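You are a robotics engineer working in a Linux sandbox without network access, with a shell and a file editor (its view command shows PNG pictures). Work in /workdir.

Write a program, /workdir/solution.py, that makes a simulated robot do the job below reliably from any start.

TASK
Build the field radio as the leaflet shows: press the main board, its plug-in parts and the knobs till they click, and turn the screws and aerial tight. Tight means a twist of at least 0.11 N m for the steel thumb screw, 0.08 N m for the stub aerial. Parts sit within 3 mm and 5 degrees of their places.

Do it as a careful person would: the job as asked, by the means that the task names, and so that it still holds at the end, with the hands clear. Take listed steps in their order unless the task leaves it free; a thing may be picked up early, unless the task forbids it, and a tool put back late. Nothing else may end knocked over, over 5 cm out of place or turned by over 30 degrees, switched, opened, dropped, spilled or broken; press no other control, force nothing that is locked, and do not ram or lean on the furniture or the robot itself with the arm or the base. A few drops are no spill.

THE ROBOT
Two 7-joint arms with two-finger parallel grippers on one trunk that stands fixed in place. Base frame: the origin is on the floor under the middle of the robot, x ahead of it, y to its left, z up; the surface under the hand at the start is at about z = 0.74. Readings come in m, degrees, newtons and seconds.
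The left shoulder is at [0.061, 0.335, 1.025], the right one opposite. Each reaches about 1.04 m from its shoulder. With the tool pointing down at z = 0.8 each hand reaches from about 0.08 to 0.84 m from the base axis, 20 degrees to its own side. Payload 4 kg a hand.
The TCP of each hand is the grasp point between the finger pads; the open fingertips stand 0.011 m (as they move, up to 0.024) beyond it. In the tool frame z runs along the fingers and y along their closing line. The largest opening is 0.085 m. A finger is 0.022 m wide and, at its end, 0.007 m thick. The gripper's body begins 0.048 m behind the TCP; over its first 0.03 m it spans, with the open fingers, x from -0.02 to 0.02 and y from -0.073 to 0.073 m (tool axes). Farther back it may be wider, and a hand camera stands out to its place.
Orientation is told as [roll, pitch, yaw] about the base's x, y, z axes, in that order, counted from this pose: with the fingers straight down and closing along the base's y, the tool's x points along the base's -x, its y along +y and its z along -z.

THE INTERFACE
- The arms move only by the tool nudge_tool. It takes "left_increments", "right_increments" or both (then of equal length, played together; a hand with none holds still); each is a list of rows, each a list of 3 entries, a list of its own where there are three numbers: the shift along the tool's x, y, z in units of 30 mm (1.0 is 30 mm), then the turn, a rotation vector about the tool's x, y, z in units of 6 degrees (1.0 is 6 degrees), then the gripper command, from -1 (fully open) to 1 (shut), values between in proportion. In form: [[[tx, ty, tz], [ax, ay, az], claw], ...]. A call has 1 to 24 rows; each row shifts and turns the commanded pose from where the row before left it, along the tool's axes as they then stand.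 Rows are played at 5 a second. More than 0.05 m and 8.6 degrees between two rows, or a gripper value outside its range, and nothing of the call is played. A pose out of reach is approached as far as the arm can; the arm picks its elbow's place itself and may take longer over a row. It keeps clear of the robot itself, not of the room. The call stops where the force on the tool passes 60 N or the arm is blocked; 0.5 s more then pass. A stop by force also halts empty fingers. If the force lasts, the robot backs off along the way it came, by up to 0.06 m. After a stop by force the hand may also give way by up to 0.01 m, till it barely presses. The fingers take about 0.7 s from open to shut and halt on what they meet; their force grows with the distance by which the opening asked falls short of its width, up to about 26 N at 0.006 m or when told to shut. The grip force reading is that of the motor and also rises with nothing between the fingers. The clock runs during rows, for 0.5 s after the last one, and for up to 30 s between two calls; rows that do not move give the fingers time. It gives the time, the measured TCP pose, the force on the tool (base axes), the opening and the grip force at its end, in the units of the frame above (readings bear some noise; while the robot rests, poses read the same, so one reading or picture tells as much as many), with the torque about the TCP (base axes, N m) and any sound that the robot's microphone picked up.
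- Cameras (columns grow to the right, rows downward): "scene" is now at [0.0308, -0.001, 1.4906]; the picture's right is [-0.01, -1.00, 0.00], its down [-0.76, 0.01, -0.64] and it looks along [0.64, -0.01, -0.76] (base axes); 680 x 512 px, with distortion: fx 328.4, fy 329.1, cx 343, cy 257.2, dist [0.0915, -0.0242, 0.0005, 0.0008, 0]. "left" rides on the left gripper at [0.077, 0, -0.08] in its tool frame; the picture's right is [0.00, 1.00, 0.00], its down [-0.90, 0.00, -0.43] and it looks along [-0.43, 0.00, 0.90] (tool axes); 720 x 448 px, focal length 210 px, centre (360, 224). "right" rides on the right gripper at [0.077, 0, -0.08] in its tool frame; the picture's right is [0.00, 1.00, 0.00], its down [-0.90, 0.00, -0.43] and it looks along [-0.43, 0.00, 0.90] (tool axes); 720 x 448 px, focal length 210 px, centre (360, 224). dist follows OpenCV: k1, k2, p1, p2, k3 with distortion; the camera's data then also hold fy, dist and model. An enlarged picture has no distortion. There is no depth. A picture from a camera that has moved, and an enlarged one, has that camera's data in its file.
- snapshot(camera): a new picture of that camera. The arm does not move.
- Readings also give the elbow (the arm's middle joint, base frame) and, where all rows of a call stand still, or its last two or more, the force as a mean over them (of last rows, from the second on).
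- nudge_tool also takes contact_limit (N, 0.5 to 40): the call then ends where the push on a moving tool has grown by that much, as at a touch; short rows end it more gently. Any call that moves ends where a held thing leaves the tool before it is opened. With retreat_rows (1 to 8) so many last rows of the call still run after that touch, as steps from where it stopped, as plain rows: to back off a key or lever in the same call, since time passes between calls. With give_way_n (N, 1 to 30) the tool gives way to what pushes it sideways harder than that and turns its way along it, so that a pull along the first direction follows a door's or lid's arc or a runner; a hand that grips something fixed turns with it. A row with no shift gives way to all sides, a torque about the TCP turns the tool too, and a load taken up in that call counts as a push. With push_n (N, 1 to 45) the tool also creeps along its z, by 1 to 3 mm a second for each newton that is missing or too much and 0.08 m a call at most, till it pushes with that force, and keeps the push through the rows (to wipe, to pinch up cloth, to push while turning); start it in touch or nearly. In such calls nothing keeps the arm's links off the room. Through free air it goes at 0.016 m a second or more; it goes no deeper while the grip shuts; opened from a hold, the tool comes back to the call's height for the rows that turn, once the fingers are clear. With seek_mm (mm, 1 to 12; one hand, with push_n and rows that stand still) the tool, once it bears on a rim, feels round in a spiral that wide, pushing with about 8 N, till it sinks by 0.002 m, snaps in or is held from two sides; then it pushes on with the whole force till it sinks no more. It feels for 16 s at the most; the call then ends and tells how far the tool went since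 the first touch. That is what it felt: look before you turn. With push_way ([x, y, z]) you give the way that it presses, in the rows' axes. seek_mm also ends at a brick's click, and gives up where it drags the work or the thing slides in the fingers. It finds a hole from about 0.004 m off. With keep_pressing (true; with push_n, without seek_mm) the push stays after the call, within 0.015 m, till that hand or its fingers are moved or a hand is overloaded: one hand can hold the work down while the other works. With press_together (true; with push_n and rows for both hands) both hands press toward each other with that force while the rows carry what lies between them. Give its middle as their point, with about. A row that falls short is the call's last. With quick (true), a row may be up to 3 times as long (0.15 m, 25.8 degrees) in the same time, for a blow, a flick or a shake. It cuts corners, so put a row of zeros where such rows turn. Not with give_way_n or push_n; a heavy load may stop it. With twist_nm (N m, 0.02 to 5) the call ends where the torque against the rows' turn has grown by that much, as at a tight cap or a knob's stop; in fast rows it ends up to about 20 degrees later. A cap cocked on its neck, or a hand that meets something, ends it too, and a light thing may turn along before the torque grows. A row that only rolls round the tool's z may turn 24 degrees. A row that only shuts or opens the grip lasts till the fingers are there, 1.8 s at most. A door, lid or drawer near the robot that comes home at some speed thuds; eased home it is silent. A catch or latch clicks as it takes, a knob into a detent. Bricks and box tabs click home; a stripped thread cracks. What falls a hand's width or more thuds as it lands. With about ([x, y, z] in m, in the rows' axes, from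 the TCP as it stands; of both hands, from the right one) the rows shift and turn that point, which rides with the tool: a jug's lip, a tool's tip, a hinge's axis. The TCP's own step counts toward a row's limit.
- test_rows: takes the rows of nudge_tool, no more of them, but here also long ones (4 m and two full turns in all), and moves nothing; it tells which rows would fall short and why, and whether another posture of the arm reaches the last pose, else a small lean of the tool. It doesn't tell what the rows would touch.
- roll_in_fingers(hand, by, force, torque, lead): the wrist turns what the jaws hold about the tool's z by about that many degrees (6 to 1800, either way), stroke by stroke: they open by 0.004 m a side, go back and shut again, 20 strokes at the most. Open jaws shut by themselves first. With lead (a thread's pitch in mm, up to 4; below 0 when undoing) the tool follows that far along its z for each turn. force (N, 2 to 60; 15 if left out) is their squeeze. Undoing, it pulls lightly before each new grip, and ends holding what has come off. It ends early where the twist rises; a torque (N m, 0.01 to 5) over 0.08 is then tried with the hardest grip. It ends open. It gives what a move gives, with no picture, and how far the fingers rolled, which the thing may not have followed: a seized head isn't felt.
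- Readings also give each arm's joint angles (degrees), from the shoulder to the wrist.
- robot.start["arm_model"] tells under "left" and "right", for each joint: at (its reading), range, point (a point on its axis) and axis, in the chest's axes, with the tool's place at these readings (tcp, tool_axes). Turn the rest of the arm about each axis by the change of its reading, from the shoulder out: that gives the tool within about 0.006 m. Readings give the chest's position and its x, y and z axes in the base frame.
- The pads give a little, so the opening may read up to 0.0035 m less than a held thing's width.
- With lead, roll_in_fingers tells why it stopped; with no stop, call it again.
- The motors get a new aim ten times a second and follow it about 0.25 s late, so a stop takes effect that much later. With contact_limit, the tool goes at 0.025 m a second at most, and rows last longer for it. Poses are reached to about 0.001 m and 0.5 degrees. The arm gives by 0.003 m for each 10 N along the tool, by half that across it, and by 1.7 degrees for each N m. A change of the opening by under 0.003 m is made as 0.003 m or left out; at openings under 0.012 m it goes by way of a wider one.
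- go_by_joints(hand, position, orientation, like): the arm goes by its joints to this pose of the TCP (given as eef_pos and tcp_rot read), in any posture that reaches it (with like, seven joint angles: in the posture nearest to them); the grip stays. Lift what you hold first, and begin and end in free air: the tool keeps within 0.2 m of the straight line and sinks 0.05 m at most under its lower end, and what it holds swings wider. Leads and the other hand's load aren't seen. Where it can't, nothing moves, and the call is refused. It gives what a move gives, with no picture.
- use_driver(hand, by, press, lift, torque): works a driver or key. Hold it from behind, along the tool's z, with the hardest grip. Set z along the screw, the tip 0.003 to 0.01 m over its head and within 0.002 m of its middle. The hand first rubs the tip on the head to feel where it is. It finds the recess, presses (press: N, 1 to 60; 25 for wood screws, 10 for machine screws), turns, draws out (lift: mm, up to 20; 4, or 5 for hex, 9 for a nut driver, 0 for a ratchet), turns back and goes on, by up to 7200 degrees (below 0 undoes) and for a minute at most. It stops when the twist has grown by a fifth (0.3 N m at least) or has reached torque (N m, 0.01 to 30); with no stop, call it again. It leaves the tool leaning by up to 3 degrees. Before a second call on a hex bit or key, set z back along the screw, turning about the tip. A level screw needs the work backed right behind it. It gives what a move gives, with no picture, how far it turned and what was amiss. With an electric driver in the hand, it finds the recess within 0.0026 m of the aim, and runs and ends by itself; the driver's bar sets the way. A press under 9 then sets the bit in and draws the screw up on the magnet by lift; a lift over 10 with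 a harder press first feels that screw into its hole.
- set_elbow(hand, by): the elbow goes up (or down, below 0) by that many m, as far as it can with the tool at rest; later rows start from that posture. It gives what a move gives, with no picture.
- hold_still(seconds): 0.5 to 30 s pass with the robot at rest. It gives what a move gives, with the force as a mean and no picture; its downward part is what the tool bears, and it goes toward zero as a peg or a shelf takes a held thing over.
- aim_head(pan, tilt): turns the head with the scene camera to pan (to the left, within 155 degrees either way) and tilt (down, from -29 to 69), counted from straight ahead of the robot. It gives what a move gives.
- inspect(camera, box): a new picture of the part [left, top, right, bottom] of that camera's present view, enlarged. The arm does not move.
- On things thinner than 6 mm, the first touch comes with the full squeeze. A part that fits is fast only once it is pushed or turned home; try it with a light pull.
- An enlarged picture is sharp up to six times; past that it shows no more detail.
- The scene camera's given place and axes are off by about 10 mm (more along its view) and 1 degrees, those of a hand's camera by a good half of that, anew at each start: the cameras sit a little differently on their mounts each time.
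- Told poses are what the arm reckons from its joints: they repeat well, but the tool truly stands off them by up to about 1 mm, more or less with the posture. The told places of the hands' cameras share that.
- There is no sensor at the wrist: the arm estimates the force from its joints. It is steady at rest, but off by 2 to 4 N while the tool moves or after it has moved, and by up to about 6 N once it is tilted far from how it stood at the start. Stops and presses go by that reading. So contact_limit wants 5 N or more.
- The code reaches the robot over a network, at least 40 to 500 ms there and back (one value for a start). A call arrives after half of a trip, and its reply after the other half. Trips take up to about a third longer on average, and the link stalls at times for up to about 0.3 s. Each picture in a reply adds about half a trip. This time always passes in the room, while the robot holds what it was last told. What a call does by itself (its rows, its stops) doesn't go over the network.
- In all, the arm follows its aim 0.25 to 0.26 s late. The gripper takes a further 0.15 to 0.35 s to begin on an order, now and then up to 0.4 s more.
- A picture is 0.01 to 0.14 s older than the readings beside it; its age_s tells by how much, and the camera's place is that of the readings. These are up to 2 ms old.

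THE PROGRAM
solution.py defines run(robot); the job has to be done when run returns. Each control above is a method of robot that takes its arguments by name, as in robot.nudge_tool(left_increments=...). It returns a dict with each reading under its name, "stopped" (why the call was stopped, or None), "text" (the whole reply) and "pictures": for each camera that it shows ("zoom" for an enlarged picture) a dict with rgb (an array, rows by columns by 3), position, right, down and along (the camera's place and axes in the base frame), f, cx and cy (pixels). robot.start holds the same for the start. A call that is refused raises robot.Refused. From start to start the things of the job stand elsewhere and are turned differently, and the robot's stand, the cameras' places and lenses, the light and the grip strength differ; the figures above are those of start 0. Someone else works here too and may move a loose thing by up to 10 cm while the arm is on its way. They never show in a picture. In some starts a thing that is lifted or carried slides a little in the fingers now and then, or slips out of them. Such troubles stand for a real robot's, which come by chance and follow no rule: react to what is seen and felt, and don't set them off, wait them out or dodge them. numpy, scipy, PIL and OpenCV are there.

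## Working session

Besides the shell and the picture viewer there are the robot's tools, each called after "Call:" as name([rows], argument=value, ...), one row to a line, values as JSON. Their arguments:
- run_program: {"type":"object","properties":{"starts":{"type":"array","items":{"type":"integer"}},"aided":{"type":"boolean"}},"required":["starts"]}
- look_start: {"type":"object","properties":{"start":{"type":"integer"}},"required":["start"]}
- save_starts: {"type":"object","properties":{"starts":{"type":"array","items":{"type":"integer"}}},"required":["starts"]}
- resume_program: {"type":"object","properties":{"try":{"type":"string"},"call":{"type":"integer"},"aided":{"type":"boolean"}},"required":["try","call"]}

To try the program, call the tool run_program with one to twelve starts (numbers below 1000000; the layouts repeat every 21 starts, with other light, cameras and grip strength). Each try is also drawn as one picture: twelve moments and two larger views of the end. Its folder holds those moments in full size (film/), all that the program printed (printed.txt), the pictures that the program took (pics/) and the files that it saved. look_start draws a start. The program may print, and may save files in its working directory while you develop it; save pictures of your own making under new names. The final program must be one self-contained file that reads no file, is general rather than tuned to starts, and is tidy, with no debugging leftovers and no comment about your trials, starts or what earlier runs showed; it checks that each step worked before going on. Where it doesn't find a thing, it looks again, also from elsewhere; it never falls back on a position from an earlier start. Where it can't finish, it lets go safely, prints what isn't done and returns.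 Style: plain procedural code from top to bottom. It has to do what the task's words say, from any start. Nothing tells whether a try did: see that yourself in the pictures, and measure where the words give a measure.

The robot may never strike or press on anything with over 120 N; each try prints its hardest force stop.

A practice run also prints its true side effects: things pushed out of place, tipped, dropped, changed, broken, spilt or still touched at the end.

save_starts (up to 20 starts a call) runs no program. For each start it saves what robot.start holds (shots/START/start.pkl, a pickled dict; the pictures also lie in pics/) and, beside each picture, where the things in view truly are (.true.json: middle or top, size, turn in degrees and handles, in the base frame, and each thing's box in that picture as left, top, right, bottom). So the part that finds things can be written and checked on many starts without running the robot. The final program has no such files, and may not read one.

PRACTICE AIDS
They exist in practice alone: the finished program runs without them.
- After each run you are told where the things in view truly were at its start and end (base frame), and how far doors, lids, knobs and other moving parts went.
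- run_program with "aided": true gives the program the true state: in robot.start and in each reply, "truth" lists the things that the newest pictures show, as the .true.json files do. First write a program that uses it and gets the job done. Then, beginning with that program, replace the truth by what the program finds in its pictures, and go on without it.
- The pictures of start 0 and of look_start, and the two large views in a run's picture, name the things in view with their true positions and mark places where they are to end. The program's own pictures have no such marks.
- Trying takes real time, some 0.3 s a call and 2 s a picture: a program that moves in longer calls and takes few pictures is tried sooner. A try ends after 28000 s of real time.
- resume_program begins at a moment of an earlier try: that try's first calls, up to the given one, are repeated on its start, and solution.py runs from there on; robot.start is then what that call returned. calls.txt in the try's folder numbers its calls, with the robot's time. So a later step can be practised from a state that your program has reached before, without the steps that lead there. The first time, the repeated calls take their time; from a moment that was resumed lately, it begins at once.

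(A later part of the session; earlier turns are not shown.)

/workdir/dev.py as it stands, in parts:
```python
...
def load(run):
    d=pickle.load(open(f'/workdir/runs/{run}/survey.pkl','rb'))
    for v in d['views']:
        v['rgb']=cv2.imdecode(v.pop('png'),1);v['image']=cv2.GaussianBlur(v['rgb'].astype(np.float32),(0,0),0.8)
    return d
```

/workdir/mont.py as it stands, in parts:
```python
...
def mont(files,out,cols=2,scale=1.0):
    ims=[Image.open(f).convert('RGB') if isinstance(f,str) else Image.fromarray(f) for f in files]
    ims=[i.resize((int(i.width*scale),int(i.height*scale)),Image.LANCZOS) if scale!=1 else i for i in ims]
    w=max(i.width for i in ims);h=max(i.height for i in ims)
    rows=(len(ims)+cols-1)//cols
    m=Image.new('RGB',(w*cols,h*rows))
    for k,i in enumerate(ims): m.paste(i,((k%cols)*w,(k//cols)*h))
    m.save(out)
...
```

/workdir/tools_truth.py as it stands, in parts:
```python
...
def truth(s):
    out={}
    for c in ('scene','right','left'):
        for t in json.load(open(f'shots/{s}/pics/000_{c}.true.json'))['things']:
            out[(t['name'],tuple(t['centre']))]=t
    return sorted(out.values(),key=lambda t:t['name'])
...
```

```bash
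cd /workdir && cat e2.py dev.py mont.py; ls runs
```

```text
import pickle
def pack(v,**k):
    d={a:b for a,b in v.items() if a not in('image','rgb','maps')};d['png']=cv2.imencode('.png',v['rgb'])[1];d.update(k);return d
def run(robot):
    job=new_job(robot);LOG=[];out=[];TR={}
    def tr(r):
        for t in r.get('truth',[]): TR[(t['name'],tuple(np.round(np.array(t['centre'][:2])*100/2)))]=t
    tr(robot.start)
    for h in HANDS: out.append(pack(view_of(job,h,robot.start['pictures'][h]),tag='start'))
    cy=[t for t in TR.values() if 'lid' in t['name']][0]['centre'][1]*1000-280
    C=np.array([705,cy,752.])
    def log(h):
        T=tool_of(job,h);LOG.append(' '.join(str(x) for x in (h,job['now']['time'],T[:3,3].round(),job['now'][h+'_tcp_rot'],job['now'][h+'_joint angles'],'model',roll_of(h,T).round(),np.linalg.norm(arm_of(h,T)).round(),job['now'][h+'_elbow'],job['now']['stopped'])))
    for h in HANDS:
        take_turn(job,h)
        ys=[y for y in (330,110,-110,-330) if (y+cy>0)==(h=='left')]
        for ex,t,y in [(-130,30,y) for y in ys]+[(65,8,y) for y in ys[::-1]]:
            R=turn((0,-t,0))@spin(180)@DOWN
            travel(job,h,drawn_in(h,np.array([pose(C+(ex,y,285)-apply(R,job['lens'][h]['told'][:3,3]))@R]))[0]);log(h)
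            for x in (-165,-15,135): out.append(pack(picture(job,h,box(160,280,0,0,x,y)+C),tag='survey'))
            tr(robot.snapshot(camera=h)) if ex>0 and y==ys[-1] else 0
        out.append(pack(picture(job,h,apply(tool_of(job,h),box(30,110,-35,20))),tag='pads'))
        for roll in (-100,100):
            v=look(job,h,[(C+apply(spin(a),(r,0,215)),r/100) for a in range(0,360,45) for r in (90,160,240)],box(130,230,0,40)+C,roll)
            if v is None: print('no pose',h,roll);continue
            log(h);out.append(pack(v,tag='case'))
    tr(robot.snapshot(camera='scene'))
    open('log.txt','w').write('\n'.join(LOG))
    pickle.dump(dict(views=out,truth=list(TR.values()),lens=job['lens'],C=C),open('survey.pkl','wb'))
import glob,pickle,numpy as np,cv2
np.set_printoptions(precision=2,suppress=True,linewidth=170)
for _f in sorted(glob.glob('/workdir/src/[a-d]_*.py')): exec(compile(open(_f).read(),_f,'exec'))
from mont import mont
def mkview(p,D=np.eye(4)):
    A=np.stack([p['right'],p['down'],p['along']],1);u,_,vt=np.linalg.svd(A)
    told=pose(np.array(p['position'])*1000,u@vt)
    return dict(told=told,pose=told@D,f=p['f'],centre=np.array([p['cx'],p['cy']])+OFF,rgb=p['rgb'],image=cv2.GaussianBlur(p['rgb'].astype(np.float32),(0,0),0.8),hand=p.get('hand'))
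OFF=-0.5
def overlay(view,items,k=1,crop=None):
    im=cv2.resize(view['rgb'],None,fx=k,fy=k,interpolation=cv2.INTER_CUBIC)
    allp=[]
    for n,(m,T) in enumerate(items):
        i=visible_edges(m,apply(inverse(T),view['pose'][:3,3]))
        uv=(project(view,apply(T,m['edges'][i,0]))+0.5)*k-0.5; allp.append(uv)
        for u,v in uv:
            if abs(u)<1e4 and abs(v)<1e4: cv2.circle(im,(int(round(u*4)),int(round(v*4))),3,[(255,0,255),(0,255,0),(255,255,0),(0,255,255)][n%4],-1,cv2.LINE_AA,2)
    if crop:
        c=(allp[0].min(0)+allp[0].max(0))/2
        im=cv2.getRectSubPix(im,(crop,crop),(float(np.clip(round(c[0]),0,im.shape[1]-1))+0.5*(crop%2==0),float(np.clip(round(c[1]),0,im.shape[0]-1))+0.5*(crop%2==0)))
    return im
def dims(obs,m,reaches=(0.8,0.5),label=None):
    """obs: list of (view,T,others). prints per-solid corrections"""
    for k,s in enumerate(m['solids']):
        for part in ('hull','hollow'):
            if s[part] is None: continue
            pts=s[part].points;lo,hi=pts.min(0),pts.max(0);c=(lo+hi)/2;sz=np.maximum(hi-lo,1e-3)
            own=(m['edge_owner']==k)
            n_out=len(edge_samples(s['hull'],m['spacing']));idx=np.flatnonzero(own)
            idx=idx[:n_out] if part=='hull' else idx[n_out:]
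            x=np.zeros(7)
            def deform(x):
                mm=dict(m);e=m['edges'].copy();q=(e[idx,0]-c)/sz
                e[idx,0]+=np.c_[x[0]+q[:,0]*(x[2]+x[6]*q[:,1]),x[1]+q[:,1]*x[3],x[4]*(0.5-q[:,2])+x[5]*(0.5+q[:,2])]
                mm['edges']=e;return mm
            ms=[match_edges(v,m,T,reaches[0],o) for v,T,o in obs]
            def err(x):
                mm=deform(x);return np.concatenate([edge_errors(v,mm,T,a)[np.isin(a['index'],idx)] for (v,T,o),a in zip(obs,ms) if a])
            w0=np.concatenate([a['weight'][np.isin(a['index'],idx)] for a in ms if a])
            if len(w0)<5: continue
            e=err(x);J=np.stack([(err(d*0.01)-e)/0.01 for d in np.eye(7)],1)
            for wd in (0.8,0.5,0.3,0.2,0.15,0.15):
                w=w0/(1+((e+J@x)/wd)**2)**2
                H=J.T@(J*w[:,None])+np.eye(7)*0.05
                x=-np.linalg.solve(H,J.T@(w*e))
            sd=0.15*np.sqrt(np.diag(np.linalg.inv(H)))
            val=[c[0]+x[0],c[1]+x[1],sz[0]+x[2],sz[1]+x[3],lo[2]+x[4],hi[2]+x[5],x[6]]
            print(f"{k:2d} {s['material']:7s}{part:7s} n={w.sum():5.0f} "+' '.join(f"{n}={v:7.2f}{'?' if d>0.15 else ' '}({dv:+.2f})" for n,v,dv,d in zip(('x','y','w','d','z0','z1','tap'),val,x,sd)))
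def calib(views,objs,reaches=(6,4,3,2,1.4,1,0.7,0.5),D0=None,spreadobj=(10,10,10,3,3,3)):
    """views: list of (view,objindex); objs: list of [m,T]; one camera"""
    D0=np.eye(4) if D0 is None else D0
    def scene(x):
        D=D0@step_of(x[:6]);Ts=[T@step_of(x[6+6*i:12+6*i]) for i,(m,T) in enumerate(objs)]
        return [(dict(v,pose=v['told']@D),objs[i][0],Ts[i],()) for v,i in views]
    x=adjust(scene,np.array([5,5,5,1,1,1]+list(spreadobj)*len(objs),float),reaches)
    return D0@step_of(x[:6]),[T@step_of(x[6+6*i:12+6*i]) for i,(m,T) in enumerate(objs)]
def six(T): return np.r_[T[:3,3],rotvec_of(T)]
def tri(obs,T=np.eye(4)):
    A=np.zeros((3,3));b=np.zeros(3)
    for v,uv in obs:
        d=unit(v['pose'][:3,:3]@np.r_[(np.array(uv)-v['centre'])/v['f'],1]);P=np.eye(3)-np.outer(d,d);A+=P;b+=P@v['pose'][:3,3]
    p=np.linalg.solve(A,b);return apply(inverse(T),p),np.array([np.linalg.norm(project(v,p)-uv) for v,uv in obs]).max()
def onplane(v,uv,z,T=np.eye(4)):
    C=inverse(T)@v['pose'];d=C[:3,:3]@np.r_[(np.array(uv)-v['centre'])/v['f'],1];return C[:3,3]+d*(z-C[2,3])/d[2]
def load(run):
    d=pickle.load(open(f'/workdir/runs/{run}/survey.pkl','rb'))
    for v in d['views']:
        v['rgb']=cv2.imdecode(v.pop('png'),1);v['image']=cv2.GaussianBlur(v['rgb'].astype(np.float32),(0,0),0.8)
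    return d
import sys
from PIL import Image
def mont(files,out,cols=2,scale=1.0):
    ims=[Image.open(f).convert('RGB') if isinstance(f,str) else Image.fromarray(f) for f in files]
    ims=[i.resize((int(i.width*scale),int(i.height*scale)),Image.LANCZOS) if scale!=1 else i for i in ims]
    w=max(i.width for i in ims);h=max(i.height for i in ims)
    rows=(len(ims)+cols-1)//cols
    m=Image.new('RGB',(w*cols,h*rows))
    for k,i in enumerate(ims): m.paste(i,((k%cols)*w,(k//cols)*h))
    m.save(out)
if __name__=='__main__':
    mont(sys.argv[4:],sys.argv[1],int(sys.argv[2]),float(sys.argv[3]))
002_start1
003_start0
004_start0
005_start0
005_start1
005_start2
005_start3
005_start4
005_start5
006_start0
006_start11
006_start18
006_start2
007_start18
007_start2
008_start0
008_start1
008_start2
008_start3
009_start0
009_start11
010_start0
010_start11
010_start2
010_start4
```

```bash
cd /workdir && ls start0 start0/pics shots/0 shots/0/pics v | head -120; cat tools_truth.py; cat runs/010_start0/log.txt
```

```text
shots/0:
pics
start.pkl

shots/0/pics:
000_left.json
000_left.png
000_left.true.json
000_right.json
000_right.png
000_right.true.json
000_scene.json
000_scene.png
000_scene.true.json

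start0:
pics

start0/pics:
000_left.json
000_left.png
000_right.json
000_right.png
000_scene.json
000_scene.png

v:
a.png
b.png
c.png
d.png
left0.png
left1.png
left2.png
right0.png
import json,glob,sys
def truth(s):
    out={}
    for c in ('scene','right','left'):
        for t in json.load(open(f'shots/{s}/pics/000_{c}.true.json'))['things']:
            out[(t['name'],tuple(t['centre']))]=t
    return sorted(out.values(),key=lambda t:t['name'])
if __name__=='__main__':
    import collections
    by=collections.defaultdict(list)
    for s in range(20):
        for t in truth(s): by[t['name']].append((s,t))
    for n,l in by.items():
        print(n,l[0][1]['size'])
        for s,t in l: print('   ',s,t['centre'],t['yaw'],t['tilt'],t['foot_top_z'],{k:v for k,v in t.items() if k not in('name','centre','size','yaw','tilt','foot_top_z','box')} or '')
left 15.2 [548. 352. 929.] [-0.1, 29.9, -179.8] [2.5, 16.6, 7.6, 120.6, -17.7, 13.7, 20.2] model 4.0 377.0 [0.1809, 0.3301, 1.428] None
left 17.9 [548. 130. 930.] [0.1, 29.9, 179.8] [59.6, 25.4, 39.5, 112.2, -8.8, 20.4, -19.1] model -34.0 425.0 [0.159, 0.1752, 1.403] None
left 20.7 [705. 132. 947.] [-0.1, 8.0, 180.0] [25.2, 50.3, 19.0, 48.3, -13.0, 75.3, -11.3] model -18.0 674.0 [0.357, 0.1968, 1.2921] None
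left 23.7 [705. 351. 948.] [0.2, 8.2, 180.0] [5.1, 44.7, 16.4, 59.0, -13.4, 69.6, 9.8] model 2.0 643.0 [0.3571, 0.309, 1.323] None
left 27.2 [702.  46. 886.] [-0.2, 0.3, -149.9] [27.6, 67.2, 22.0, 22.0, -19.9, 92.2, -49.6] model -54.0 723.0 [0.407, 0.155, 1.185] None
left 35.0 [692.  19. 886.] [-0.1, 0.2, -0.1] [26.1, 68.2, 1.0, 19.2, -1.1, 92.7, 154.3] model 154.0 725.0 [0.4129, 0.163, 1.1809] None
right 47.0 [550. -93. 928.] [0.3, 30.0, 179.8] [11.7, 29.4, -33.7, 106.0, 60.6, 40.2, -84.3] model -40.0 446.0 [0.2608, -0.2951, 1.3929] None
right 50.5 [ 548. -310.  928.] [0.0, 30.2, -179.9] [-27.6, 21.7, -39.5, 119.8, 55.1, 20.4, -54.8] model -4.0 374.0 [0.192, -0.4068, 1.417] None
right 53.3 [ 704. -312.  946.] [-0.3, 7.6, -180.0] [-14.8, 50.5, -40.7, 57.2, 32.9, 74.2, -19.3] model -2.0 644.0 [0.3701, -0.4188, 1.2949] None
right 57.1 [704. -92. 946.] [0.3, 8.3, -179.9] [10.4, 56.4, -37.4, 42.2, 35.4, 81.3, -34.9] model -22.0 685.0 [0.4042, -0.273, 1.2609] None
right 61.5 [640.  35. 888.] [0.2, -0.1, 90.0] [26.8, 63.7, -22.6, 31.6, 19.9, 86.8, -128.4] model -122.0 707.0 [0.3982, -0.166, 1.2132] None
right 69.5 [684. -19. 888.] [0.3, -0.3, -29.8] [18.6, 69.5, -48.1, 25.1, 44.4, 92.6, 113.2] model 124.0 716.0 [0.4339, -0.2121, 1.1771] None
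```

View /workdir/start0/pics/000_scene.png

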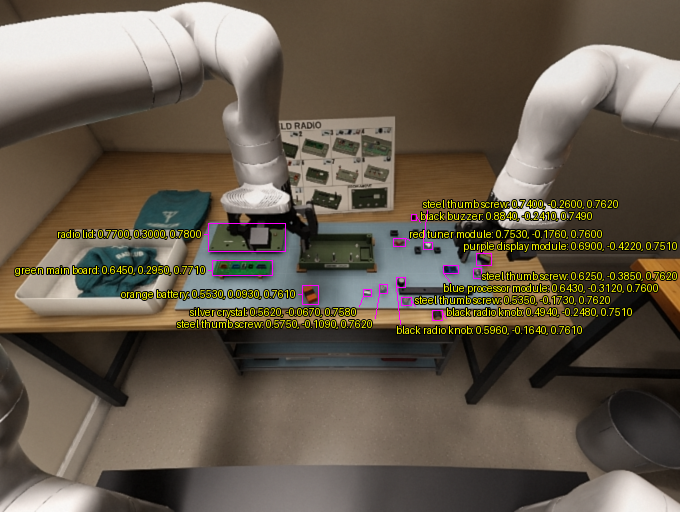

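```bash
cd /workdir && cat > t5.py <<'E'
from tools_truth import truth
import numpy as np, collections
by=collections.defaultdict(list)
for s in range(20):
    tr=truth(s)
    lid=[t for t in tr if 'lid' in t['name']][0]
    cy=lid['centre'][1]*1000-280
    print(s,'cy',cy,len(tr))
    for t in tr:
        c=np.array(t['centre'])*1000
        by[t['name']].append((c[0]-705,c[1]-cy,c[2],t['tilt'],c[1],s))
for n,l in by.items():
    a=np.array(l,float)
    print(n,len(a),'x',a[:,0].min(),a[:,0].max(),'y',a[:,1].min(),a[:,1].max(),'abs y',a[:,4].min(),a[:,4].max())
    print('   tilts',sorted(a[:,3].astype(int).tolist()))
E
python t5.py
```

```text
0 cy 20.0 16
1 cy 20.0 16
2 cy 120.0 16
3 cy 120.0 16
4 cy 70.0 16
5 cy 120.0 16
6 cy 170.0 16
7 cy 70.0 16
8 cy 70.0 16
9 cy 20.0 16
10 cy 220.0 16
11 cy 220.0 16
12 cy 70.0 16
13 cy 70.0 16
14 cy 120.0 16
15 cy 20.0 16
16 cy 120.0 16
17 cy 120.0 16
18 cy 220.0 16
19 cy 120.0 16
black buzzer 19 x -182.0 179.0 y -487.0 2.0 abs y -417.0 122.0
   tilts [0, 0, 0, 0, 0, 0, 0, 0, 0, 0, 0, 0, 0, 0, 0, 0, 0, 180, 180]
black radio knob 60 x -222.0 130.0 y -451.0 -51.0 abs y -376.0 105.0
   tilts [0, 0, 0, 0, 0, 0, 0, 0, 0, 0, 0, 0, 0, 0, 0, 0, 0, 0, 0, 0, 0, 0, 0, 0, 0, 0, 0, 0, 0, 0, 0, 0, 0, 0, 0, 0, 0, 0, 0, 0, 0, 0, 0, 0, 0, 0, 0, 0, 0, 0, 0, 0, 88, 90, 90, 90, 90, 90, 180, 180]
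blue processor module 20 x -186.0 164.0 y -428.0 31.0 abs y -334.0 247.0
   tilts [0, 0, 0, 0, 0, 0, 0, 0, 0, 0, 0, 0, 0, 0, 0, 14, 18, 22, 23, 26]
green main board 20 x -60.0 -60.0 y 275.0 275.0 abs y 295.0 495.0
   tilts [0, 0, 0, 0, 0, 0, 0, 0, 0, 0, 0, 0, 0, 0, 0, 0, 0, 0, 0, 0]
orange battery 20 x -215.0 -109.0 y -88.0 317.0 abs y -48.0 437.0
   tilts [0, 0, 0, 0, 0, 0, 0, 0, 0, 0, 0, 0, 0, 0, 0, 0, 0, 20, 24, 90]
purple display module 20 x -183.0 136.0 y -448.0 -64.0 abs y -428.0 107.0
   tilts [0, 0, 0, 0, 0, 0, 0, 0, 0, 0, 0, 0, 0, 0, 13, 27, 32, 32, 33, 39]
radio lid 20 x 65.0 65.0 y 280.0 280.0 abs y 300.0 500.0
   tilts [0, 0, 0, 0, 0, 0, 0, 0, 0, 0, 0, 0, 0, 0, 0, 0, 0, 0, 0, 0]
red tuner module 20 x -208.0 191.0 y -427.0 81.0 abs y -331.0 201.0
   tilts [0, 0, 0, 0, 0, 0, 0, 0, 0, 0, 0, 0, 0, 0, 0, 0, 0, 0, 29, 180]
silver crystal 19 x -204.0 186.0 y -426.0 38.0 abs y -406.0 158.0
   tilts [56, 90, 90, 90, 90, 90, 90, 90, 90, 90, 90, 90, 90, 90, 90, 90, 90, 90, 90]
steel thumb screw 80 x -212.0 141.0 y -494.0 39.0 abs y -387.0 212.0
   tilts [0, 64, 65, 90, 90, 90, 90, 90, 90, 90, 90, 90, 90, 90, 90, 90, 90, 90, 90, 90, 90, 90, 90, 90, 90, 90, 90, 90, 90, 90, 90, 90, 90, 90, 90, 90, 90, 90, 90, 90, 90, 90, 90, 90, 90, 90, 90, 90, 90, 90, 90, 90, 90, 90, 90, 90, 90, 90, 90, 90, 90, 90, 90, 90, 90, 90, 90, 90, 90, 90, 90, 90, 90, 103, 103, 103, 104, 104, 105, 180]
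tin shield 20 x -202.0 130.0 y -438.0 106.0 abs y -368.0 257.0
   tilts [0, 0, 0, 0, 0, 0, 0, 0, 0, 0, 0, 0, 0, 0, 0, 0, 23, 26, 26, 30]
stub aerial 2 x -25.0 -25.0 y -380.0 -380.0 abs y -360.0 -360.0
   tilts [0, 0]
```

```bash
cd /workdir && sed -i 's/for y in (330,110,-110,-330) if/for y in (295,60,-170,-400) if/' e2.py && cat src/[a-e]_*.py e2.py > solution.py && python -c "import ast;ast.parse(open('solution.py').read())"
```

```text
(no output)
```

Call:
run_program(starts=[1,3,4,5,6,7,8,9,10,12,13,14], aided=true)

```text
start 1: the program ran to its end; ended at 76 s after 66 calls; force stops 0; side effects: none; picture: runs/011_start1/film.png
truly, at the start (base frame, m): orange battery middle [0.583, 0.332, 0.761], turned 176.0 degrees; radio lid middle [0.77, 0.3, 0.78], turned -90.0 degrees; green main board middle [0.645, 0.295, 0.771], turned -90.0 degrees; red tuner module middle [0.556, -0.058, 0.76], turned -25.0 degrees; blue processor module middle [0.811, -0.093, 0.76], turned -125.0 degrees; purple display module middle [0.841, -0.329, 0.761], turned 127.0 degrees; silver crystal middle [0.543, 0.024, 0.758], turned -172.0 degrees; tin shield middle [0.506, -0.314, 0.759], turned -77.0 degrees; steel thumb screw middle [0.567, -0.165, 0.767], turned -90.0 degrees; steel thumb screw middle [0.519, -0.204, 0.762], turned 143.0 degrees; steel thumb screw middle [0.731, -0.387, 0.762], turned 86.0 degrees; steel thumb screw middle [0.587, -0.28, 0.764], turned -21.0 degrees; black radio knob middle [0.613, -0.183, 0.761], turned -58.0 degrees; black radio knob middle [0.593, -0.105, 0.761], turned -19.0 degrees; black radio knob middle [0.717, -0.17, 0.761], turned 162.0 degrees; stub aerial middle [0.68, -0.36, 0.799], turned -90.0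 degrees
truly, at the end (base frame, m): orange battery middle [0.583, 0.332, 0.761], turned 176.0 degrees; radio lid middle [0.77, 0.3, 0.78], turned -90.0 degrees; green main board middle [0.645, 0.295, 0.771], turned -90.0 degrees; red tuner module middle [0.556, -0.058, 0.76], turned -25.0 degrees; blue processor module middle [0.811, -0.093, 0.76], turned -125.0 degrees; purple display module middle [0.841, -0.329, 0.761], turned 127.0 degrees; silver crystal middle [0.543, 0.024, 0.758], turned -172.0 degrees; black buzzer middle [0.794, 0.031, 0.761], turned 75.0 degrees; tin shield middle [0.506, -0.314, 0.759], turned -77.0 degrees; steel thumb screw middle [0.567, -0.165, 0.767], turned -90.0 degrees; steel thumb screw middle [0.519, -0.204, 0.762], turned 143.0 degrees; steel thumb screw middle [0.731, -0.387, 0.762], turned 86.0 degrees; steel thumb screw middle [0.587, -0.28, 0.764], turned -21.0 degrees; black radio knob middle [0.613, -0.183, 0.761], turned -58.0 degrees; black radio knob middle [0.593, -0.105, 0.761], turned -19.0 degrees; black radio knob middle [0.717, -0.17, 0.761], turned 162.0 degrees

start 3: the program ran to its end; ended at 71 s after 65 calls; force stops 0; side effects: none; picture: runs/011_start3/film.png
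truly, at the start (base frame, m): orange battery middle [0.536, 0.385, 0.761], turned 58.0 degrees; radio lid middle [0.77, 0.4, 0.78], turned -90.0 degrees; green main board middle [0.645, 0.395, 0.771], turned -90.0 degrees; red tuner module middle [0.63, -0.198, 0.76], turned -118.0 degrees; blue processor module middle [0.669, -0.041, 0.76], turned 78.0 degrees; purple display module middle [0.522, -0.215, 0.761], turned 15.0 degrees; silver crystal middle [0.575, -0.264, 0.758], turned -95.0 degrees; black buzzer middle [0.583, 0.122, 0.761], turned -131.0 degrees; tin shield middle [0.524, 0.057, 0.762], turned 51.0 degrees; steel thumb screw middle [0.614, -0.12, 0.762], turned 139.0 degrees; steel thumb screw middle [0.661, -0.082, 0.762], turned 35.0 degrees; steel thumb screw middle [0.801, -0.084, 0.765], turned -109.0 degrees; steel thumb screw middle [0.846, -0.235, 0.762], turned -112.0 degrees; black radio knob middle [0.533, -0.001, 0.761], turned -124.0 degrees; black radio knob middle [0.516, -0.074, 0.761], turned 148.0 degrees; black radio knob middle [0.777, -0.285, 0.761], turned 170.0 degrees
truly, at the end (base frame, m): orange battery middle [0.536, 0.385, 0.761], turned 58.0 degrees; radio lid middle [0.77, 0.4, 0.78], turned -90.0 degrees; green main board middle [0.645, 0.395, 0.771], turned -90.0 degrees; red tuner module middle [0.63, -0.198, 0.76], turned -118.0 degrees; blue processor module middle [0.669, -0.041, 0.76], turned 78.0 degrees; purple display module middle [0.522, -0.215, 0.761], turned 15.0 degrees; silver crystal middle [0.575, -0.264, 0.758], turned -95.0 degrees; black buzzer middle [0.583, 0.122, 0.761], turned -131.0 degrees; tin shield middle [0.524, 0.057, 0.762], turned 51.0 degrees; steel thumb screw middle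 [0.614, -0.12, 0.762], turned 139.0 degrees; steel thumb screw middle [0.661, -0.082, 0.762], turned 35.0 degrees; steel thumb screw middle [0.801, -0.084, 0.765], turned -109.0 degrees; steel thumb screw middle [0.846, -0.235, 0.762], turned -112.0 degrees; black radio knob middle [0.533, -0.001, 0.761], turned -124.0 degrees; black radio knob middle [0.516, -0.074, 0.761], turned 148.0 degrees; black radio knob middle [0.777, -0.285, 0.761], turned 170.0 degrees

start 4: the program ran to its end; ended at 73 s after 65 calls; force stops 0; side effects: none; picture: runs/011_start4/film.png
truly, at the start (base frame, m): orange battery middle [0.509, 0.32, 0.759], turned 108.0 degrees; radio lid middle [0.77, 0.35, 0.78], turned -90.0 degrees; green main board middle [0.645, 0.345, 0.771], turned -90.0 degrees; red tuner module middle [0.727, -0.103, 0.76], turned 92.0 degrees; blue processor module middle [0.869, -0.279, 0.75], turned 158.0 degrees; purple display module middle [0.76, -0.321, 0.761], turned -124.0 degrees; silver crystal middle [0.611, 0.097, 0.758], turned 89.0 degrees; black buzzer middle [0.604, -0.417, 0.749], turned 30.0 degrees; tin shield middle [0.522, 0.107, 0.762], turned -178.0 degrees; steel thumb screw middle [0.542, -0.167, 0.762], turned 142.0 degrees; steel thumb screw middle [0.662, -0.114, 0.762], turned -88.0 degrees; steel thumb screw middle [0.493, -0.045, 0.748], turned 161.0 degrees; steel thumb screw middle [0.846, -0.333, 0.762], turned 135.0 degrees; black radio knob middle [0.551, -0.062, 0.761], turned -155.0 degrees; black radio knob middle [0.637, -0.196, 0.761], turned 24.0 degrees; black radio knob middle [0.835, -0.133, 0.761], turned 97.0 degrees
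truly, at the end (base frame, m): orange battery middle [0.509, 0.32, 0.759], turned 108.0 degrees; radio lid middle [0.77, 0.35, 0.78], turned -90.0 degrees; green main board middle [0.645, 0.345, 0.771], turned -90.0 degrees; red tuner module middle [0.727, -0.103, 0.76], turned 92.0 degrees; blue processor module middle [0.869, -0.279, 0.75], turned 158.0 degrees; purple display module middle [0.76, -0.321, 0.761], turned -124.0 degrees; silver crystal middle [0.611, 0.097, 0.758], turned 89.0 degrees; black buzzer middle [0.604, -0.417, 0.749], turned 30.0 degrees; tin shield middle [0.522, 0.107, 0.762], turned -178.0 degrees; steel thumb screw middle [0.542, -0.167, 0.762], turned 142.0 degrees; steel thumb screw middle [0.662, -0.114, 0.762], turned -88.0 degrees; steel thumb screw middle [0.493, -0.045, 0.748], turned 161.0 degrees; steel thumb screw middle [0.846, -0.333, 0.762], turned 135.0 degrees; black radio knob middle [0.551, -0.062, 0.761], turned -155.0 degrees; black radio knob middle [0.637, -0.196, 0.761], turned 24.0 degrees; black radio knob middle [0.835, -0.133, 0.761], turned 97.0 degrees

start 5: the program ran to its end; ended at 88 s after 65 calls; force stops 0; side effects: none; picture: runs/011_start5/film.png
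truly, at the start (base frame, m): orange battery middle [0.568, 0.398, 0.761], turned 138.0 degrees; radio lid middle [0.77, 0.4, 0.78], turned -90.0 degrees; green main board middle [0.645, 0.395, 0.771], turned -90.0 degrees; red tuner module middle [0.806, 0.051, 0.76], turned -120.0 degrees; blue processor module middle [0.804, 0.151, 0.76], turned 124.0 degrees; purple display module middle [0.636, -0.272, 0.761], turned -24.0 degrees; silver crystal middle [0.501, -0.186, 0.749], turned 146.0 degrees; black buzzer middle [0.696, -0.225, 0.761], turned -31.0 degrees; tin shield middle [0.835, -0.261, 0.762], turned -134.0 degrees; steel thumb screw middle [0.513, -0.04, 0.762], turned 154.0 degrees; steel thumb screw middle [0.559, -0.006, 0.762], turned -23.0 degrees; steel thumb screw middle [0.586, 0.088, 0.762], turned -86.0 degrees; steel thumb screw middle [0.716, -0.319, 0.753], turned -101.0 degrees; black radio knob middle [0.635, -0.135, 0.761], turned -159.0 degrees; black radio knob middle [0.591, -0.125, 0.761], turned 127.0 degrees; black radio knob middle [0.76, -0.123, 0.761], turned 106.0 degrees
truly, at the end (base frame, m): orange battery middle [0.568, 0.398, 0.761], turned 138.0 degrees; radio lid middle [0.77, 0.4, 0.78], turned -90.0 degrees; green main board middle [0.645, 0.395, 0.771], turned -90.0 degrees; red tuner module middle [0.806, 0.051, 0.76], turned -120.0 degrees; blue processor module middle [0.804, 0.151, 0.76], turned 124.0 degrees; purple display module middle [0.636, -0.272, 0.761], turned -24.0 degrees; silver crystal middle [0.501, -0.186, 0.749], turned 146.0 degrees; black buzzer middle [0.696, -0.225, 0.761], turned -31.0 degrees; tin shield middle [0.835, -0.261, 0.762], turned -134.0 degrees; steel thumb screw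 middle [0.513, -0.04, 0.762], turned 154.0 degrees; steel thumb screw middle [0.559, -0.006, 0.762], turned -23.0 degrees; steel thumb screw middle [0.586, 0.088, 0.762], turned -86.0 degrees; steel thumb screw middle [0.716, -0.319, 0.753], turned -101.0 degrees; black radio knob middle [0.635, -0.135, 0.761], turned -159.0 degrees; black radio knob middle [0.591, -0.125, 0.761], turned 127.0 degrees; black radio knob middle [0.76, -0.123, 0.761], turned 106.0 degrees

start 6: the program ran to its end; ended at 75 s after 65 calls; force stops 0; side effects: none; picture: runs/011_start6/film.png
truly, at the start (base frame, m): orange battery middle [0.57, 0.434, 0.761], turned 25.0 degrees; radio lid middle [0.77, 0.45, 0.78], turned -90.0 degrees; green main board middle [0.645, 0.445, 0.771], turned -90.0 degrees; red tuner module middle [0.799, 0.022, 0.76], turned 0.0 degrees; blue processor module middle [0.64, -0.157, 0.76], turned -85.0 degrees; purple display module middle [0.717, -0.277, 0.75], turned 127.0 degrees; silver crystal middle [0.775, -0.195, 0.758], turned 15.0 degrees; black buzzer middle [0.807, -0.115, 0.761], turned 37.0 degrees; tin shield middle [0.503, 0.186, 0.758], turned 83.0 degrees; steel thumb screw middle [0.553, 0.018, 0.762], turned -34.0 degrees; steel thumb screw middle [0.59, -0.092, 0.762], turned 91.0 degrees; steel thumb screw middle [0.526, -0.143, 0.762], turned -47.0 degrees; steel thumb screw middle [0.639, -0.22, 0.762], turned 63.0 degrees; black radio knob middle [0.654, 0.029, 0.761], turned -22.0 degrees; black radio knob middle [0.624, -0.015, 0.761], turned 131.0 degrees; black radio knob middle [0.608, 0.105, 0.761], turned 140.0 degrees
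truly, at the end (base frame, m): orange battery middle [0.57, 0.434, 0.761], turned 25.0 degrees; radio lid middle [0.77, 0.45, 0.78], turned -90.0 degrees; green main board middle [0.645, 0.445, 0.771], turned -90.0 degrees; red tuner module middle [0.799, 0.022, 0.76], turned 0.0 degrees; blue processor module middle [0.64, -0.157, 0.76], turned -85.0 degrees; purple display module middle [0.717, -0.277, 0.75], turned 127.0 degrees; silver crystal middle [0.775, -0.195, 0.758], turned 15.0 degrees; black buzzer middle [0.807, -0.115, 0.761], turned 37.0 degrees; tin shield middle [0.503, 0.186, 0.758], turned 83.0 degrees; steel thumb screw middle [0.553, 0.018, 0.762], turned -34.0 degrees; steel thumb screw middle [0.59, -0.092, 0.762], turned 91.0 degrees; steel thumb screw middle [0.526, -0.143, 0.762], turned -47.0 degrees; steel thumb screw middle [0.639, -0.22, 0.762], turned 63.0 degrees; black radio knob middle [0.654, 0.029, 0.761], turned -22.0 degrees; black radio knob middle [0.624, -0.015, 0.761], turned 131.0 degrees; black radio knob middle [0.608, 0.105, 0.761], turned 140.0 degrees

start 7: the program ran to its end; ended at 65 s after 65 calls; force stops 0; side effects: none; picture: runs/011_start7/film.png
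truly, at the start (base frame, m): orange battery middle [0.57, 0.108, 0.761], turned -87.0 degrees; radio lid middle [0.77, 0.35, 0.78], turned -90.0 degrees; green main board middle [0.645, 0.345, 0.771], turned -90.0 degrees; red tuner module middle [0.595, -0.229, 0.76], turned -157.0 degrees; blue processor module middle [0.741, -0.189, 0.763], turned 159.0 degrees; purple display module middle [0.714, -0.1, 0.761], turned -131.0 degrees; silver crystal middle [0.527, 0.01, 0.758], turned 60.0 degrees; black buzzer middle [0.801, -0.228, 0.761], turned 137.0 degrees; tin shield middle [0.812, 0.001, 0.762], turned 133.0 degrees; steel thumb screw middle [0.507, -0.01, 0.748], turned -62.0 degrees; steel thumb screw middle [0.592, -0.134, 0.762], turned 58.0 degrees; steel thumb screw middle [0.664, -0.278, 0.762], turned -107.0 degrees; steel thumb screw middle [0.726, -0.335, 0.762], turned 86.0 degrees; black radio knob middle [0.64, -0.182, 0.761], turned 71.0 degrees; black radio knob middle [0.495, -0.181, 0.751], turned -88.0 degrees; black radio knob middle [0.817, -0.355, 0.761], turned 151.0 degrees
truly, at the end (base frame, m): orange battery middle [0.57, 0.108, 0.761], turned -87.0 degrees; radio lid middle [0.77, 0.35, 0.78], turned -90.0 degrees; green main board middle [0.645, 0.345, 0.771], turned -90.0 degrees; red tuner module middle [0.595, -0.229, 0.76], turned -157.0 degrees; blue processor module middle [0.741, -0.189, 0.763], turned 159.0 degrees; purple display module middle [0.714, -0.1, 0.761], turned -131.0 degrees; silver crystal middle [0.527, 0.01, 0.758], turned 60.0 degrees; black buzzer middle [0.801, -0.228, 0.761], turned 137.0 degrees; tin shield middle [0.812, 0.001, 0.762], turned 133.0 degrees; steel thumb screw middle [0.507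, -0.01, 0.748], turned -62.0 degrees; steel thumb screw middle [0.592, -0.134, 0.762], turned 58.0 degrees; steel thumb screw middle [0.664, -0.278, 0.762], turned -107.0 degrees; steel thumb screw middle [0.726, -0.335, 0.762], turned 86.0 degrees; black radio knob middle [0.64, -0.182, 0.761], turned 71.0 degrees; black radio knob middle [0.495, -0.181, 0.751], turned -88.0 degrees; black radio knob middle [0.817, -0.355, 0.761], turned 151.0 degrees

start 8: the program ran to its end; ended at 61 s after 65 calls; force stops 0; side effects: none; picture: runs/011_start8/film.png
truly, at the start (base frame, m): orange battery middle [0.587, 0.177, 0.761], turned -114.0 degrees; radio lid middle [0.77, 0.35, 0.78], turned -90.0 degrees; green main board middle [0.645, 0.345, 0.771], turned -90.0 degrees; red tuner module middle [0.599, 0.005, 0.76], turned 146.0 degrees; blue processor module middle [0.768, -0.268, 0.761], turned -163.0 degrees; purple display module middle [0.635, -0.3, 0.761], turned 163.0 degrees; silver crystal middle [0.825, 0.028, 0.758], turned 143.0 degrees; black buzzer middle [0.834, -0.016, 0.761], turned 146.0 degrees; tin shield middle [0.779, -0.368, 0.76], turned 3.0 degrees; steel thumb screw middle [0.543, -0.197, 0.762], turned 22.0 degrees; steel thumb screw middle [0.662, -0.193, 0.762], turned -48.0 degrees; steel thumb screw middle [0.721, -0.221, 0.764], turned 107.0 degrees; steel thumb screw middle [0.557, -0.324, 0.762], turned 24.0 degrees; black radio knob middle [0.611, -0.1, 0.761], turned -14.0 degrees; black radio knob middle [0.526, -0.108, 0.761], turned 140.0 degrees; black radio knob middle [0.683, -0.267, 0.761], turned 5.0 degrees
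truly, at the end (base frame, m): orange battery middle [0.587, 0.177, 0.761], turned -114.0 degrees; radio lid middle [0.77, 0.35, 0.78], turned -90.0 degrees; green main board middle [0.645, 0.345, 0.771], turned -90.0 degrees; red tuner module middle [0.599, 0.005, 0.76], turned 146.0 degrees; blue processor module middle [0.768, -0.268, 0.761], turned -163.0 degrees; purple display module middle [0.635, -0.3, 0.761], turned 163.0 degrees; silver crystal middle [0.825, 0.028, 0.758], turned 143.0 degrees; black buzzer middle [0.834, -0.016, 0.761], turned 146.0 degrees; tin shield middle [0.779, -0.368, 0.76], turned 3.0 degrees; steel thumb screw middle [0.543, -0.197, 0.762], turned 22.0 degrees; steel thumb screw middle [0.662, -0.193, 0.762], turned -48.0 degrees; steel thumb screw middle [0.721, -0.221, 0.764], turned 107.0 degrees; steel thumb screw middle [0.557, -0.324, 0.762], turned 24.0 degrees; black radio knob middle [0.611, -0.1, 0.761], turned -14.0 degrees; black radio knob middle [0.526, -0.108, 0.761], turned 140.0 degrees; black radio knob middle [0.683, -0.267, 0.761], turned 5.0 degrees

start 9: the program ran to its end; ended at 76 s after 66 calls; force stops 0; side effects: none; picture: runs/011_start9/film.png
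truly, at the start (base frame, m): orange battery middle [0.569, 0.337, 0.761], turned -94.0 degrees; radio lid middle [0.77, 0.3, 0.78], turned -90.0 degrees; green main board middle [0.645, 0.295, 0.771], turned -90.0 degrees; red tuner module middle [0.608, -0.316, 0.76], turned -110.0 degrees; blue processor module middle [0.848, -0.334, 0.76], turned -85.0 degrees; purple display module middle [0.747, -0.209, 0.761], turned 115.0 degrees; silver crystal middle [0.891, -0.406, 0.746], turned 32.0 degrees; black buzzer middle [0.678, -0.298, 0.761], turned 72.0 degrees; tin shield middle [0.726, -0.357, 0.762], turned -120.0 degrees; steel thumb screw middle [0.653, -0.188, 0.762], turned 26.0 degrees; steel thumb screw middle [0.605, -0.182, 0.762], turned 106.0 degrees; steel thumb screw middle [0.711, -0.123, 0.762], turned -123.0 degrees; steel thumb screw middle [0.738, -0.294, 0.764], turned 17.0 degrees; black radio knob middle [0.659, -0.259, 0.761], turned -45.0 degrees; black radio knob middle [0.526, -0.173, 0.761], turned 77.0 degrees; black radio knob middle [0.565, -0.047, 0.761], turned -81.0 degrees
truly, at the end (base frame, m): orange battery middle [0.569, 0.337, 0.761], turned -94.0 degrees; radio lid middle [0.77, 0.3, 0.78], turned -90.0 degrees; green main board middle [0.645, 0.295, 0.771], turned -90.0 degrees; red tuner module middle [0.608, -0.316, 0.76], turned -110.0 degrees; blue processor module middle [0.848, -0.334, 0.76], turned -85.0 degrees; purple display module middle [0.747, -0.209, 0.761], turned 115.0 degrees; black buzzer middle [0.678, -0.298, 0.761], turned 72.0 degrees; tin shield middle [0.726, -0.357, 0.762], turned -120.0 degrees; steel thumb screw middle [0.653, -0.188, 0.762], turned 26.0 degrees; steel thumb screw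 middle [0.605, -0.182, 0.762], turned 106.0 degrees; steel thumb screw middle [0.711, -0.123, 0.762], turned -123.0 degrees; steel thumb screw middle [0.738, -0.294, 0.764], turned 17.0 degrees; black radio knob middle [0.659, -0.259, 0.761], turned -45.0 degrees; black radio knob middle [0.526, -0.173, 0.761], turned 77.0 degrees; black radio knob middle [0.565, -0.047, 0.761], turned -81.0 degrees; stub aerial middle [0.68, -0.36, 0.799], turned -90.0 degrees

start 10: the program ran to its end; ended at 77 s after 65 calls; force stops 0; side effects: none; picture: runs/011_start10/film.png
truly, at the start (base frame, m): orange battery middle [0.516, 0.374, 0.761], turned 132.0 degrees; radio lid middle [0.77, 0.5, 0.78], turned -90.0 degrees; green main board middle [0.645, 0.495, 0.771], turned -90.0 degrees; red tuner module middle [0.497, -0.073, 0.748], turned 92.0 degrees; blue processor module middle [0.684, -0.078, 0.76], turned -63.0 degrees; purple display module middle [0.784, 0.055, 0.761], turned 28.0 degrees; silver crystal middle [0.732, 0.076, 0.758], turned 142.0 degrees; black buzzer middle [0.599, -0.147, 0.761], turned 52.0 degrees; tin shield middle [0.711, -0.217, 0.76], turned -30.0 degrees; steel thumb screw middle [0.527, 0.001, 0.762], turned 135.0 degrees; steel thumb screw middle [0.6, 0.091, 0.762], turned -87.0 degrees; steel thumb screw middle [0.664, -0.019, 0.762], turned 116.0 degrees; steel thumb screw middle [0.827, -0.192, 0.762], turned -9.0 degrees; black radio knob middle [0.659, 0.057, 0.761], turned 44.0 degrees; black radio knob middle [0.609, -0.047, 0.761], turned 29.0 degrees; black radio knob middle [0.781, -0.223, 0.749], turned 117.0 degrees
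truly, at the end (base frame, m): orange battery middle [0.516, 0.374, 0.761], turned 132.0 degrees; radio lid middle [0.77, 0.5, 0.78], turned -90.0 degrees; green main board middle [0.645, 0.495, 0.771], turned -90.0 degrees; red tuner module middle [0.497, -0.073, 0.748], turned 92.0 degrees; blue processor module middle [0.684, -0.078, 0.76], turned -63.0 degrees; purple display module middle [0.784, 0.055, 0.761], turned 28.0 degrees; silver crystal middle [0.732, 0.076, 0.758], turned 142.0 degrees; black buzzer middle [0.599, -0.147, 0.761], turned 52.0 degrees; tin shield middle [0.711, -0.217, 0.76], turned -30.0 degrees; steel thumb screw middle [0.527, 0.001, 0.762], turned 135.0 degrees; steel thumb screw middle [0.6, 0.091, 0.762], turned -87.0 degrees; steel thumb screw middle [0.664, -0.019, 0.762], turned 116.0 degrees; steel thumb screw middle [0.827, -0.192, 0.762], turned -9.0 degrees; black radio knob middle [0.659, 0.057, 0.761], turned 44.0 degrees; black radio knob middle [0.609, -0.047, 0.761], turned 29.0 degrees; black radio knob middle [0.781, -0.223, 0.749], turned 117.0 degrees

start 12: the program ran to its end; ended at 61 s after 65 calls; force stops 0; side effects: none; picture: runs/011_start12/film.png
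truly, at the start (base frame, m): orange battery middle [0.561, 0.036, 0.761], turned 105.0 degrees; radio lid middle [0.77, 0.35, 0.78], turned -90.0 degrees; green main board middle [0.645, 0.345, 0.771], turned -90.0 degrees; red tuner module middle [0.835, -0.331, 0.76], turned -116.0 degrees; blue processor module middle [0.846, -0.193, 0.76], turned -88.0 degrees; purple display module middle [0.78, -0.322, 0.761], turned -99.0 degrees; silver crystal middle [0.517, -0.345, 0.758], turned 148.0 degrees; black buzzer middle [0.652, -0.247, 0.761], turned -156.0 degrees; tin shield middle [0.516, -0.247, 0.762], turned -160.0 degrees; steel thumb screw middle [0.582, -0.073, 0.762], turned 102.0 degrees; steel thumb screw middle [0.641, -0.116, 0.762], turned -54.0 degrees; steel thumb screw middle [0.729, -0.158, 0.762], turned -100.0 degrees; steel thumb screw middle [0.722, -0.304, 0.762], turned 162.0 degrees; black radio knob middle [0.49, -0.176, 0.751], turned -86.0 degrees; black radio knob middle [0.61, -0.161, 0.761], turned -123.0 degrees; black radio knob middle [0.815, 0.019, 0.761], turned -136.0 degrees
truly, at the end (base frame, m): orange battery middle [0.561, 0.036, 0.761], turned 105.0 degrees; radio lid middle [0.77, 0.35, 0.78], turned -90.0 degrees; green main board middle [0.645, 0.345, 0.771], turned -90.0 degrees; red tuner module middle [0.835, -0.331, 0.76], turned -116.0 degrees; blue processor module middle [0.846, -0.193, 0.76], turned -88.0 degrees; purple display module middle [0.78, -0.322, 0.761], turned -99.0 degrees; silver crystal middle [0.517, -0.345, 0.758], turned 148.0 degrees; black buzzer middle [0.652, -0.247, 0.761], turned -156.0 degrees; tin shield middle [0.516, -0.247, 0.762], turned -160.0 degrees; steel thumb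 screw middle [0.582, -0.073, 0.762], turned 102.0 degrees; steel thumb screw middle [0.641, -0.116, 0.762], turned -54.0 degrees; steel thumb screw middle [0.729, -0.158, 0.762], turned -100.0 degrees; steel thumb screw middle [0.722, -0.304, 0.762], turned 162.0 degrees; black radio knob middle [0.49, -0.176, 0.751], turned -86.0 degrees; black radio knob middle [0.61, -0.161, 0.761], turned -123.0 degrees; black radio knob middle [0.815, 0.019, 0.761], turned -136.0 degrees

start 13: the program ran to its end; ended at 75 s after 65 calls; force stops 0; side effects: none; picture: runs/011_start13/film.png
truly, at the start (base frame, m): orange battery middle [0.536, 0.199, 0.761], turned -24.0 degrees; radio lid middle [0.77, 0.35, 0.78], turned -90.0 degrees; green main board middle [0.645, 0.345, 0.771], turned -90.0 degrees; red tuner module middle [0.802, 0.129, 0.76], turned 72.0 degrees; blue processor module middle [0.519, -0.328, 0.76], turned 4.0 degrees; purple display module middle [0.801, 0.006, 0.761], turned -77.0 degrees; silver crystal middle [0.552, 0.069, 0.758], turned -24.0 degrees; black buzzer middle [0.568, 0.034, 0.761], turned -167.0 degrees; tin shield middle [0.766, -0.348, 0.762], turned -169.0 degrees; steel thumb screw middle [0.6, -0.124, 0.762], turned 75.0 degrees; steel thumb screw middle [0.616, -0.051, 0.762], turned 2.0 degrees; steel thumb screw middle [0.816, -0.249, 0.762], turned 81.0 degrees; steel thumb screw middle [0.662, -0.244, 0.762], turned 177.0 degrees; black radio knob middle [0.653, -0.158, 0.761], turned -1.0 degrees; black radio knob middle [0.52, -0.18, 0.761], turned -95.0 degrees; black radio knob middle [0.587, -0.345, 0.761], turned 31.0 degrees
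truly, at the end (base frame, m): orange battery middle [0.536, 0.199, 0.761], turned -24.0 degrees; radio lid middle [0.77, 0.35, 0.78], turned -90.0 degrees; green main board middle [0.645, 0.345, 0.771], turned -90.0 degrees; red tuner module middle [0.802, 0.129, 0.76], turned 72.0 degrees; blue processor module middle [0.519, -0.328, 0.76], turned 4.0 degrees; purple display module middle [0.801, 0.006, 0.761], turned -77.0 degrees; silver crystal middle [0.552, 0.069, 0.758], turned -24.0 degrees; black buzzer middle [0.568, 0.034, 0.761], turned -167.0 degrees; tin shield middle [0.766, -0.348, 0.762], turned -169.0 degrees; steel thumb screw middle [0.6, -0.124, 0.762], turned 75.0 degrees; steel thumb screw middle [0.616, -0.051, 0.762], turned 2.0 degrees; steel thumb screw middle [0.816, -0.249, 0.762], turned 81.0 degrees; steel thumb screw middle [0.662, -0.244, 0.762], turned 177.0 degrees; black radio knob middle [0.653, -0.158, 0.761], turned -1.0 degrees; black radio knob middle [0.52, -0.18, 0.761], turned -95.0 degrees; black radio knob middle [0.587, -0.345, 0.761], turned 31.0 degrees

start 14: the program ran to its end; ended at 90 s after 65 calls; force stops 0; side effects: none; picture: runs/011_start14/film.png
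truly, at the start (base frame, m): orange battery middle [0.561, 0.39, 0.761], turned 78.0 degrees; radio lid middle [0.77, 0.4, 0.78], turned -90.0 degrees; green main board middle [0.645, 0.395, 0.771], turned -90.0 degrees; red tuner module middle [0.586, 0.201, 0.76], turned -112.0 degrees; blue processor module middle [0.82, -0.114, 0.762], turned -79.0 degrees; purple display module middle [0.747, -0.134, 0.762], turned 35.0 degrees; silver crystal middle [0.649, -0.161, 0.758], turned 147.0 degrees; black buzzer middle [0.839, -0.061, 0.761], turned 7.0 degrees; tin shield middle [0.742, -0.222, 0.762], turned 26.0 degrees; steel thumb screw middle [0.548, -0.147, 0.765], turned -169.0 degrees; steel thumb screw middle [0.566, -0.013, 0.762], turned -126.0 degrees; steel thumb screw middle [0.535, 0.159, 0.762], turned 50.0 degrees; steel thumb screw middle [0.802, -0.264, 0.762], turned -93.0 degrees; black radio knob middle [0.632, -0.112, 0.761], turned -27.0 degrees; black radio knob middle [0.601, -0.056, 0.761], turned 56.0 degrees; black radio knob middle [0.639, -0.256, 0.761], turned -74.0 degrees
truly, at the end (base frame, m): orange battery middle [0.561, 0.39, 0.761], turned 78.0 degrees; radio lid middle [0.77, 0.4, 0.78], turned -90.0 degrees; green main board middle [0.645, 0.395, 0.771], turned -90.0 degrees; red tuner module middle [0.586, 0.201, 0.76], turned -112.0 degrees; blue processor module middle [0.82, -0.114, 0.762], turned -79.0 degrees; purple display module middle [0.747, -0.134, 0.762], turned 35.0 degrees; silver crystal middle [0.649, -0.161, 0.758], turned 147.0 degrees; black buzzer middle [0.839, -0.061, 0.761], turned 7.0 degrees; tin shield middle [0.742, -0.222, 0.762], turned 26.0 degrees; steel thumb screw middle [0.548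, -0.147, 0.765], turned -169.0 degrees; steel thumb screw middle [0.566, -0.013, 0.762], turned -126.0 degrees; steel thumb screw middle [0.535, 0.159, 0.762], turned 50.0 degrees; steel thumb screw middle [0.802, -0.264, 0.762], turned -93.0 degrees; black radio knob middle [0.632, -0.112, 0.761], turned -27.0 degrees; black radio knob middle [0.601, -0.056, 0.761], turned 56.0 degrees; black radio knob middle [0.639, -0.256, 0.761], turned -74.0 degrees
```

```bash
cd /workdir && cat > t6.py <<'E'
from dev import *
import sys
d=load(sys.argv[1])
vs=[v['rgb'] for v in d['views'] if v['tag']=='survey']
print(len(vs),[ (v['tag'],v['hand']) for v in d['views'] if v['tag']!='survey'])
mont(vs[-12:],'v/a.png',3,0.75)
E
python t6.py 011_start4
```

```text
24 [('start', 'left'), ('start', 'right'), ('pads', 'left'), ('case', 'left'), ('case', 'left'), ('pads', 'right'), ('case', 'right'), ('case', 'right')]
```

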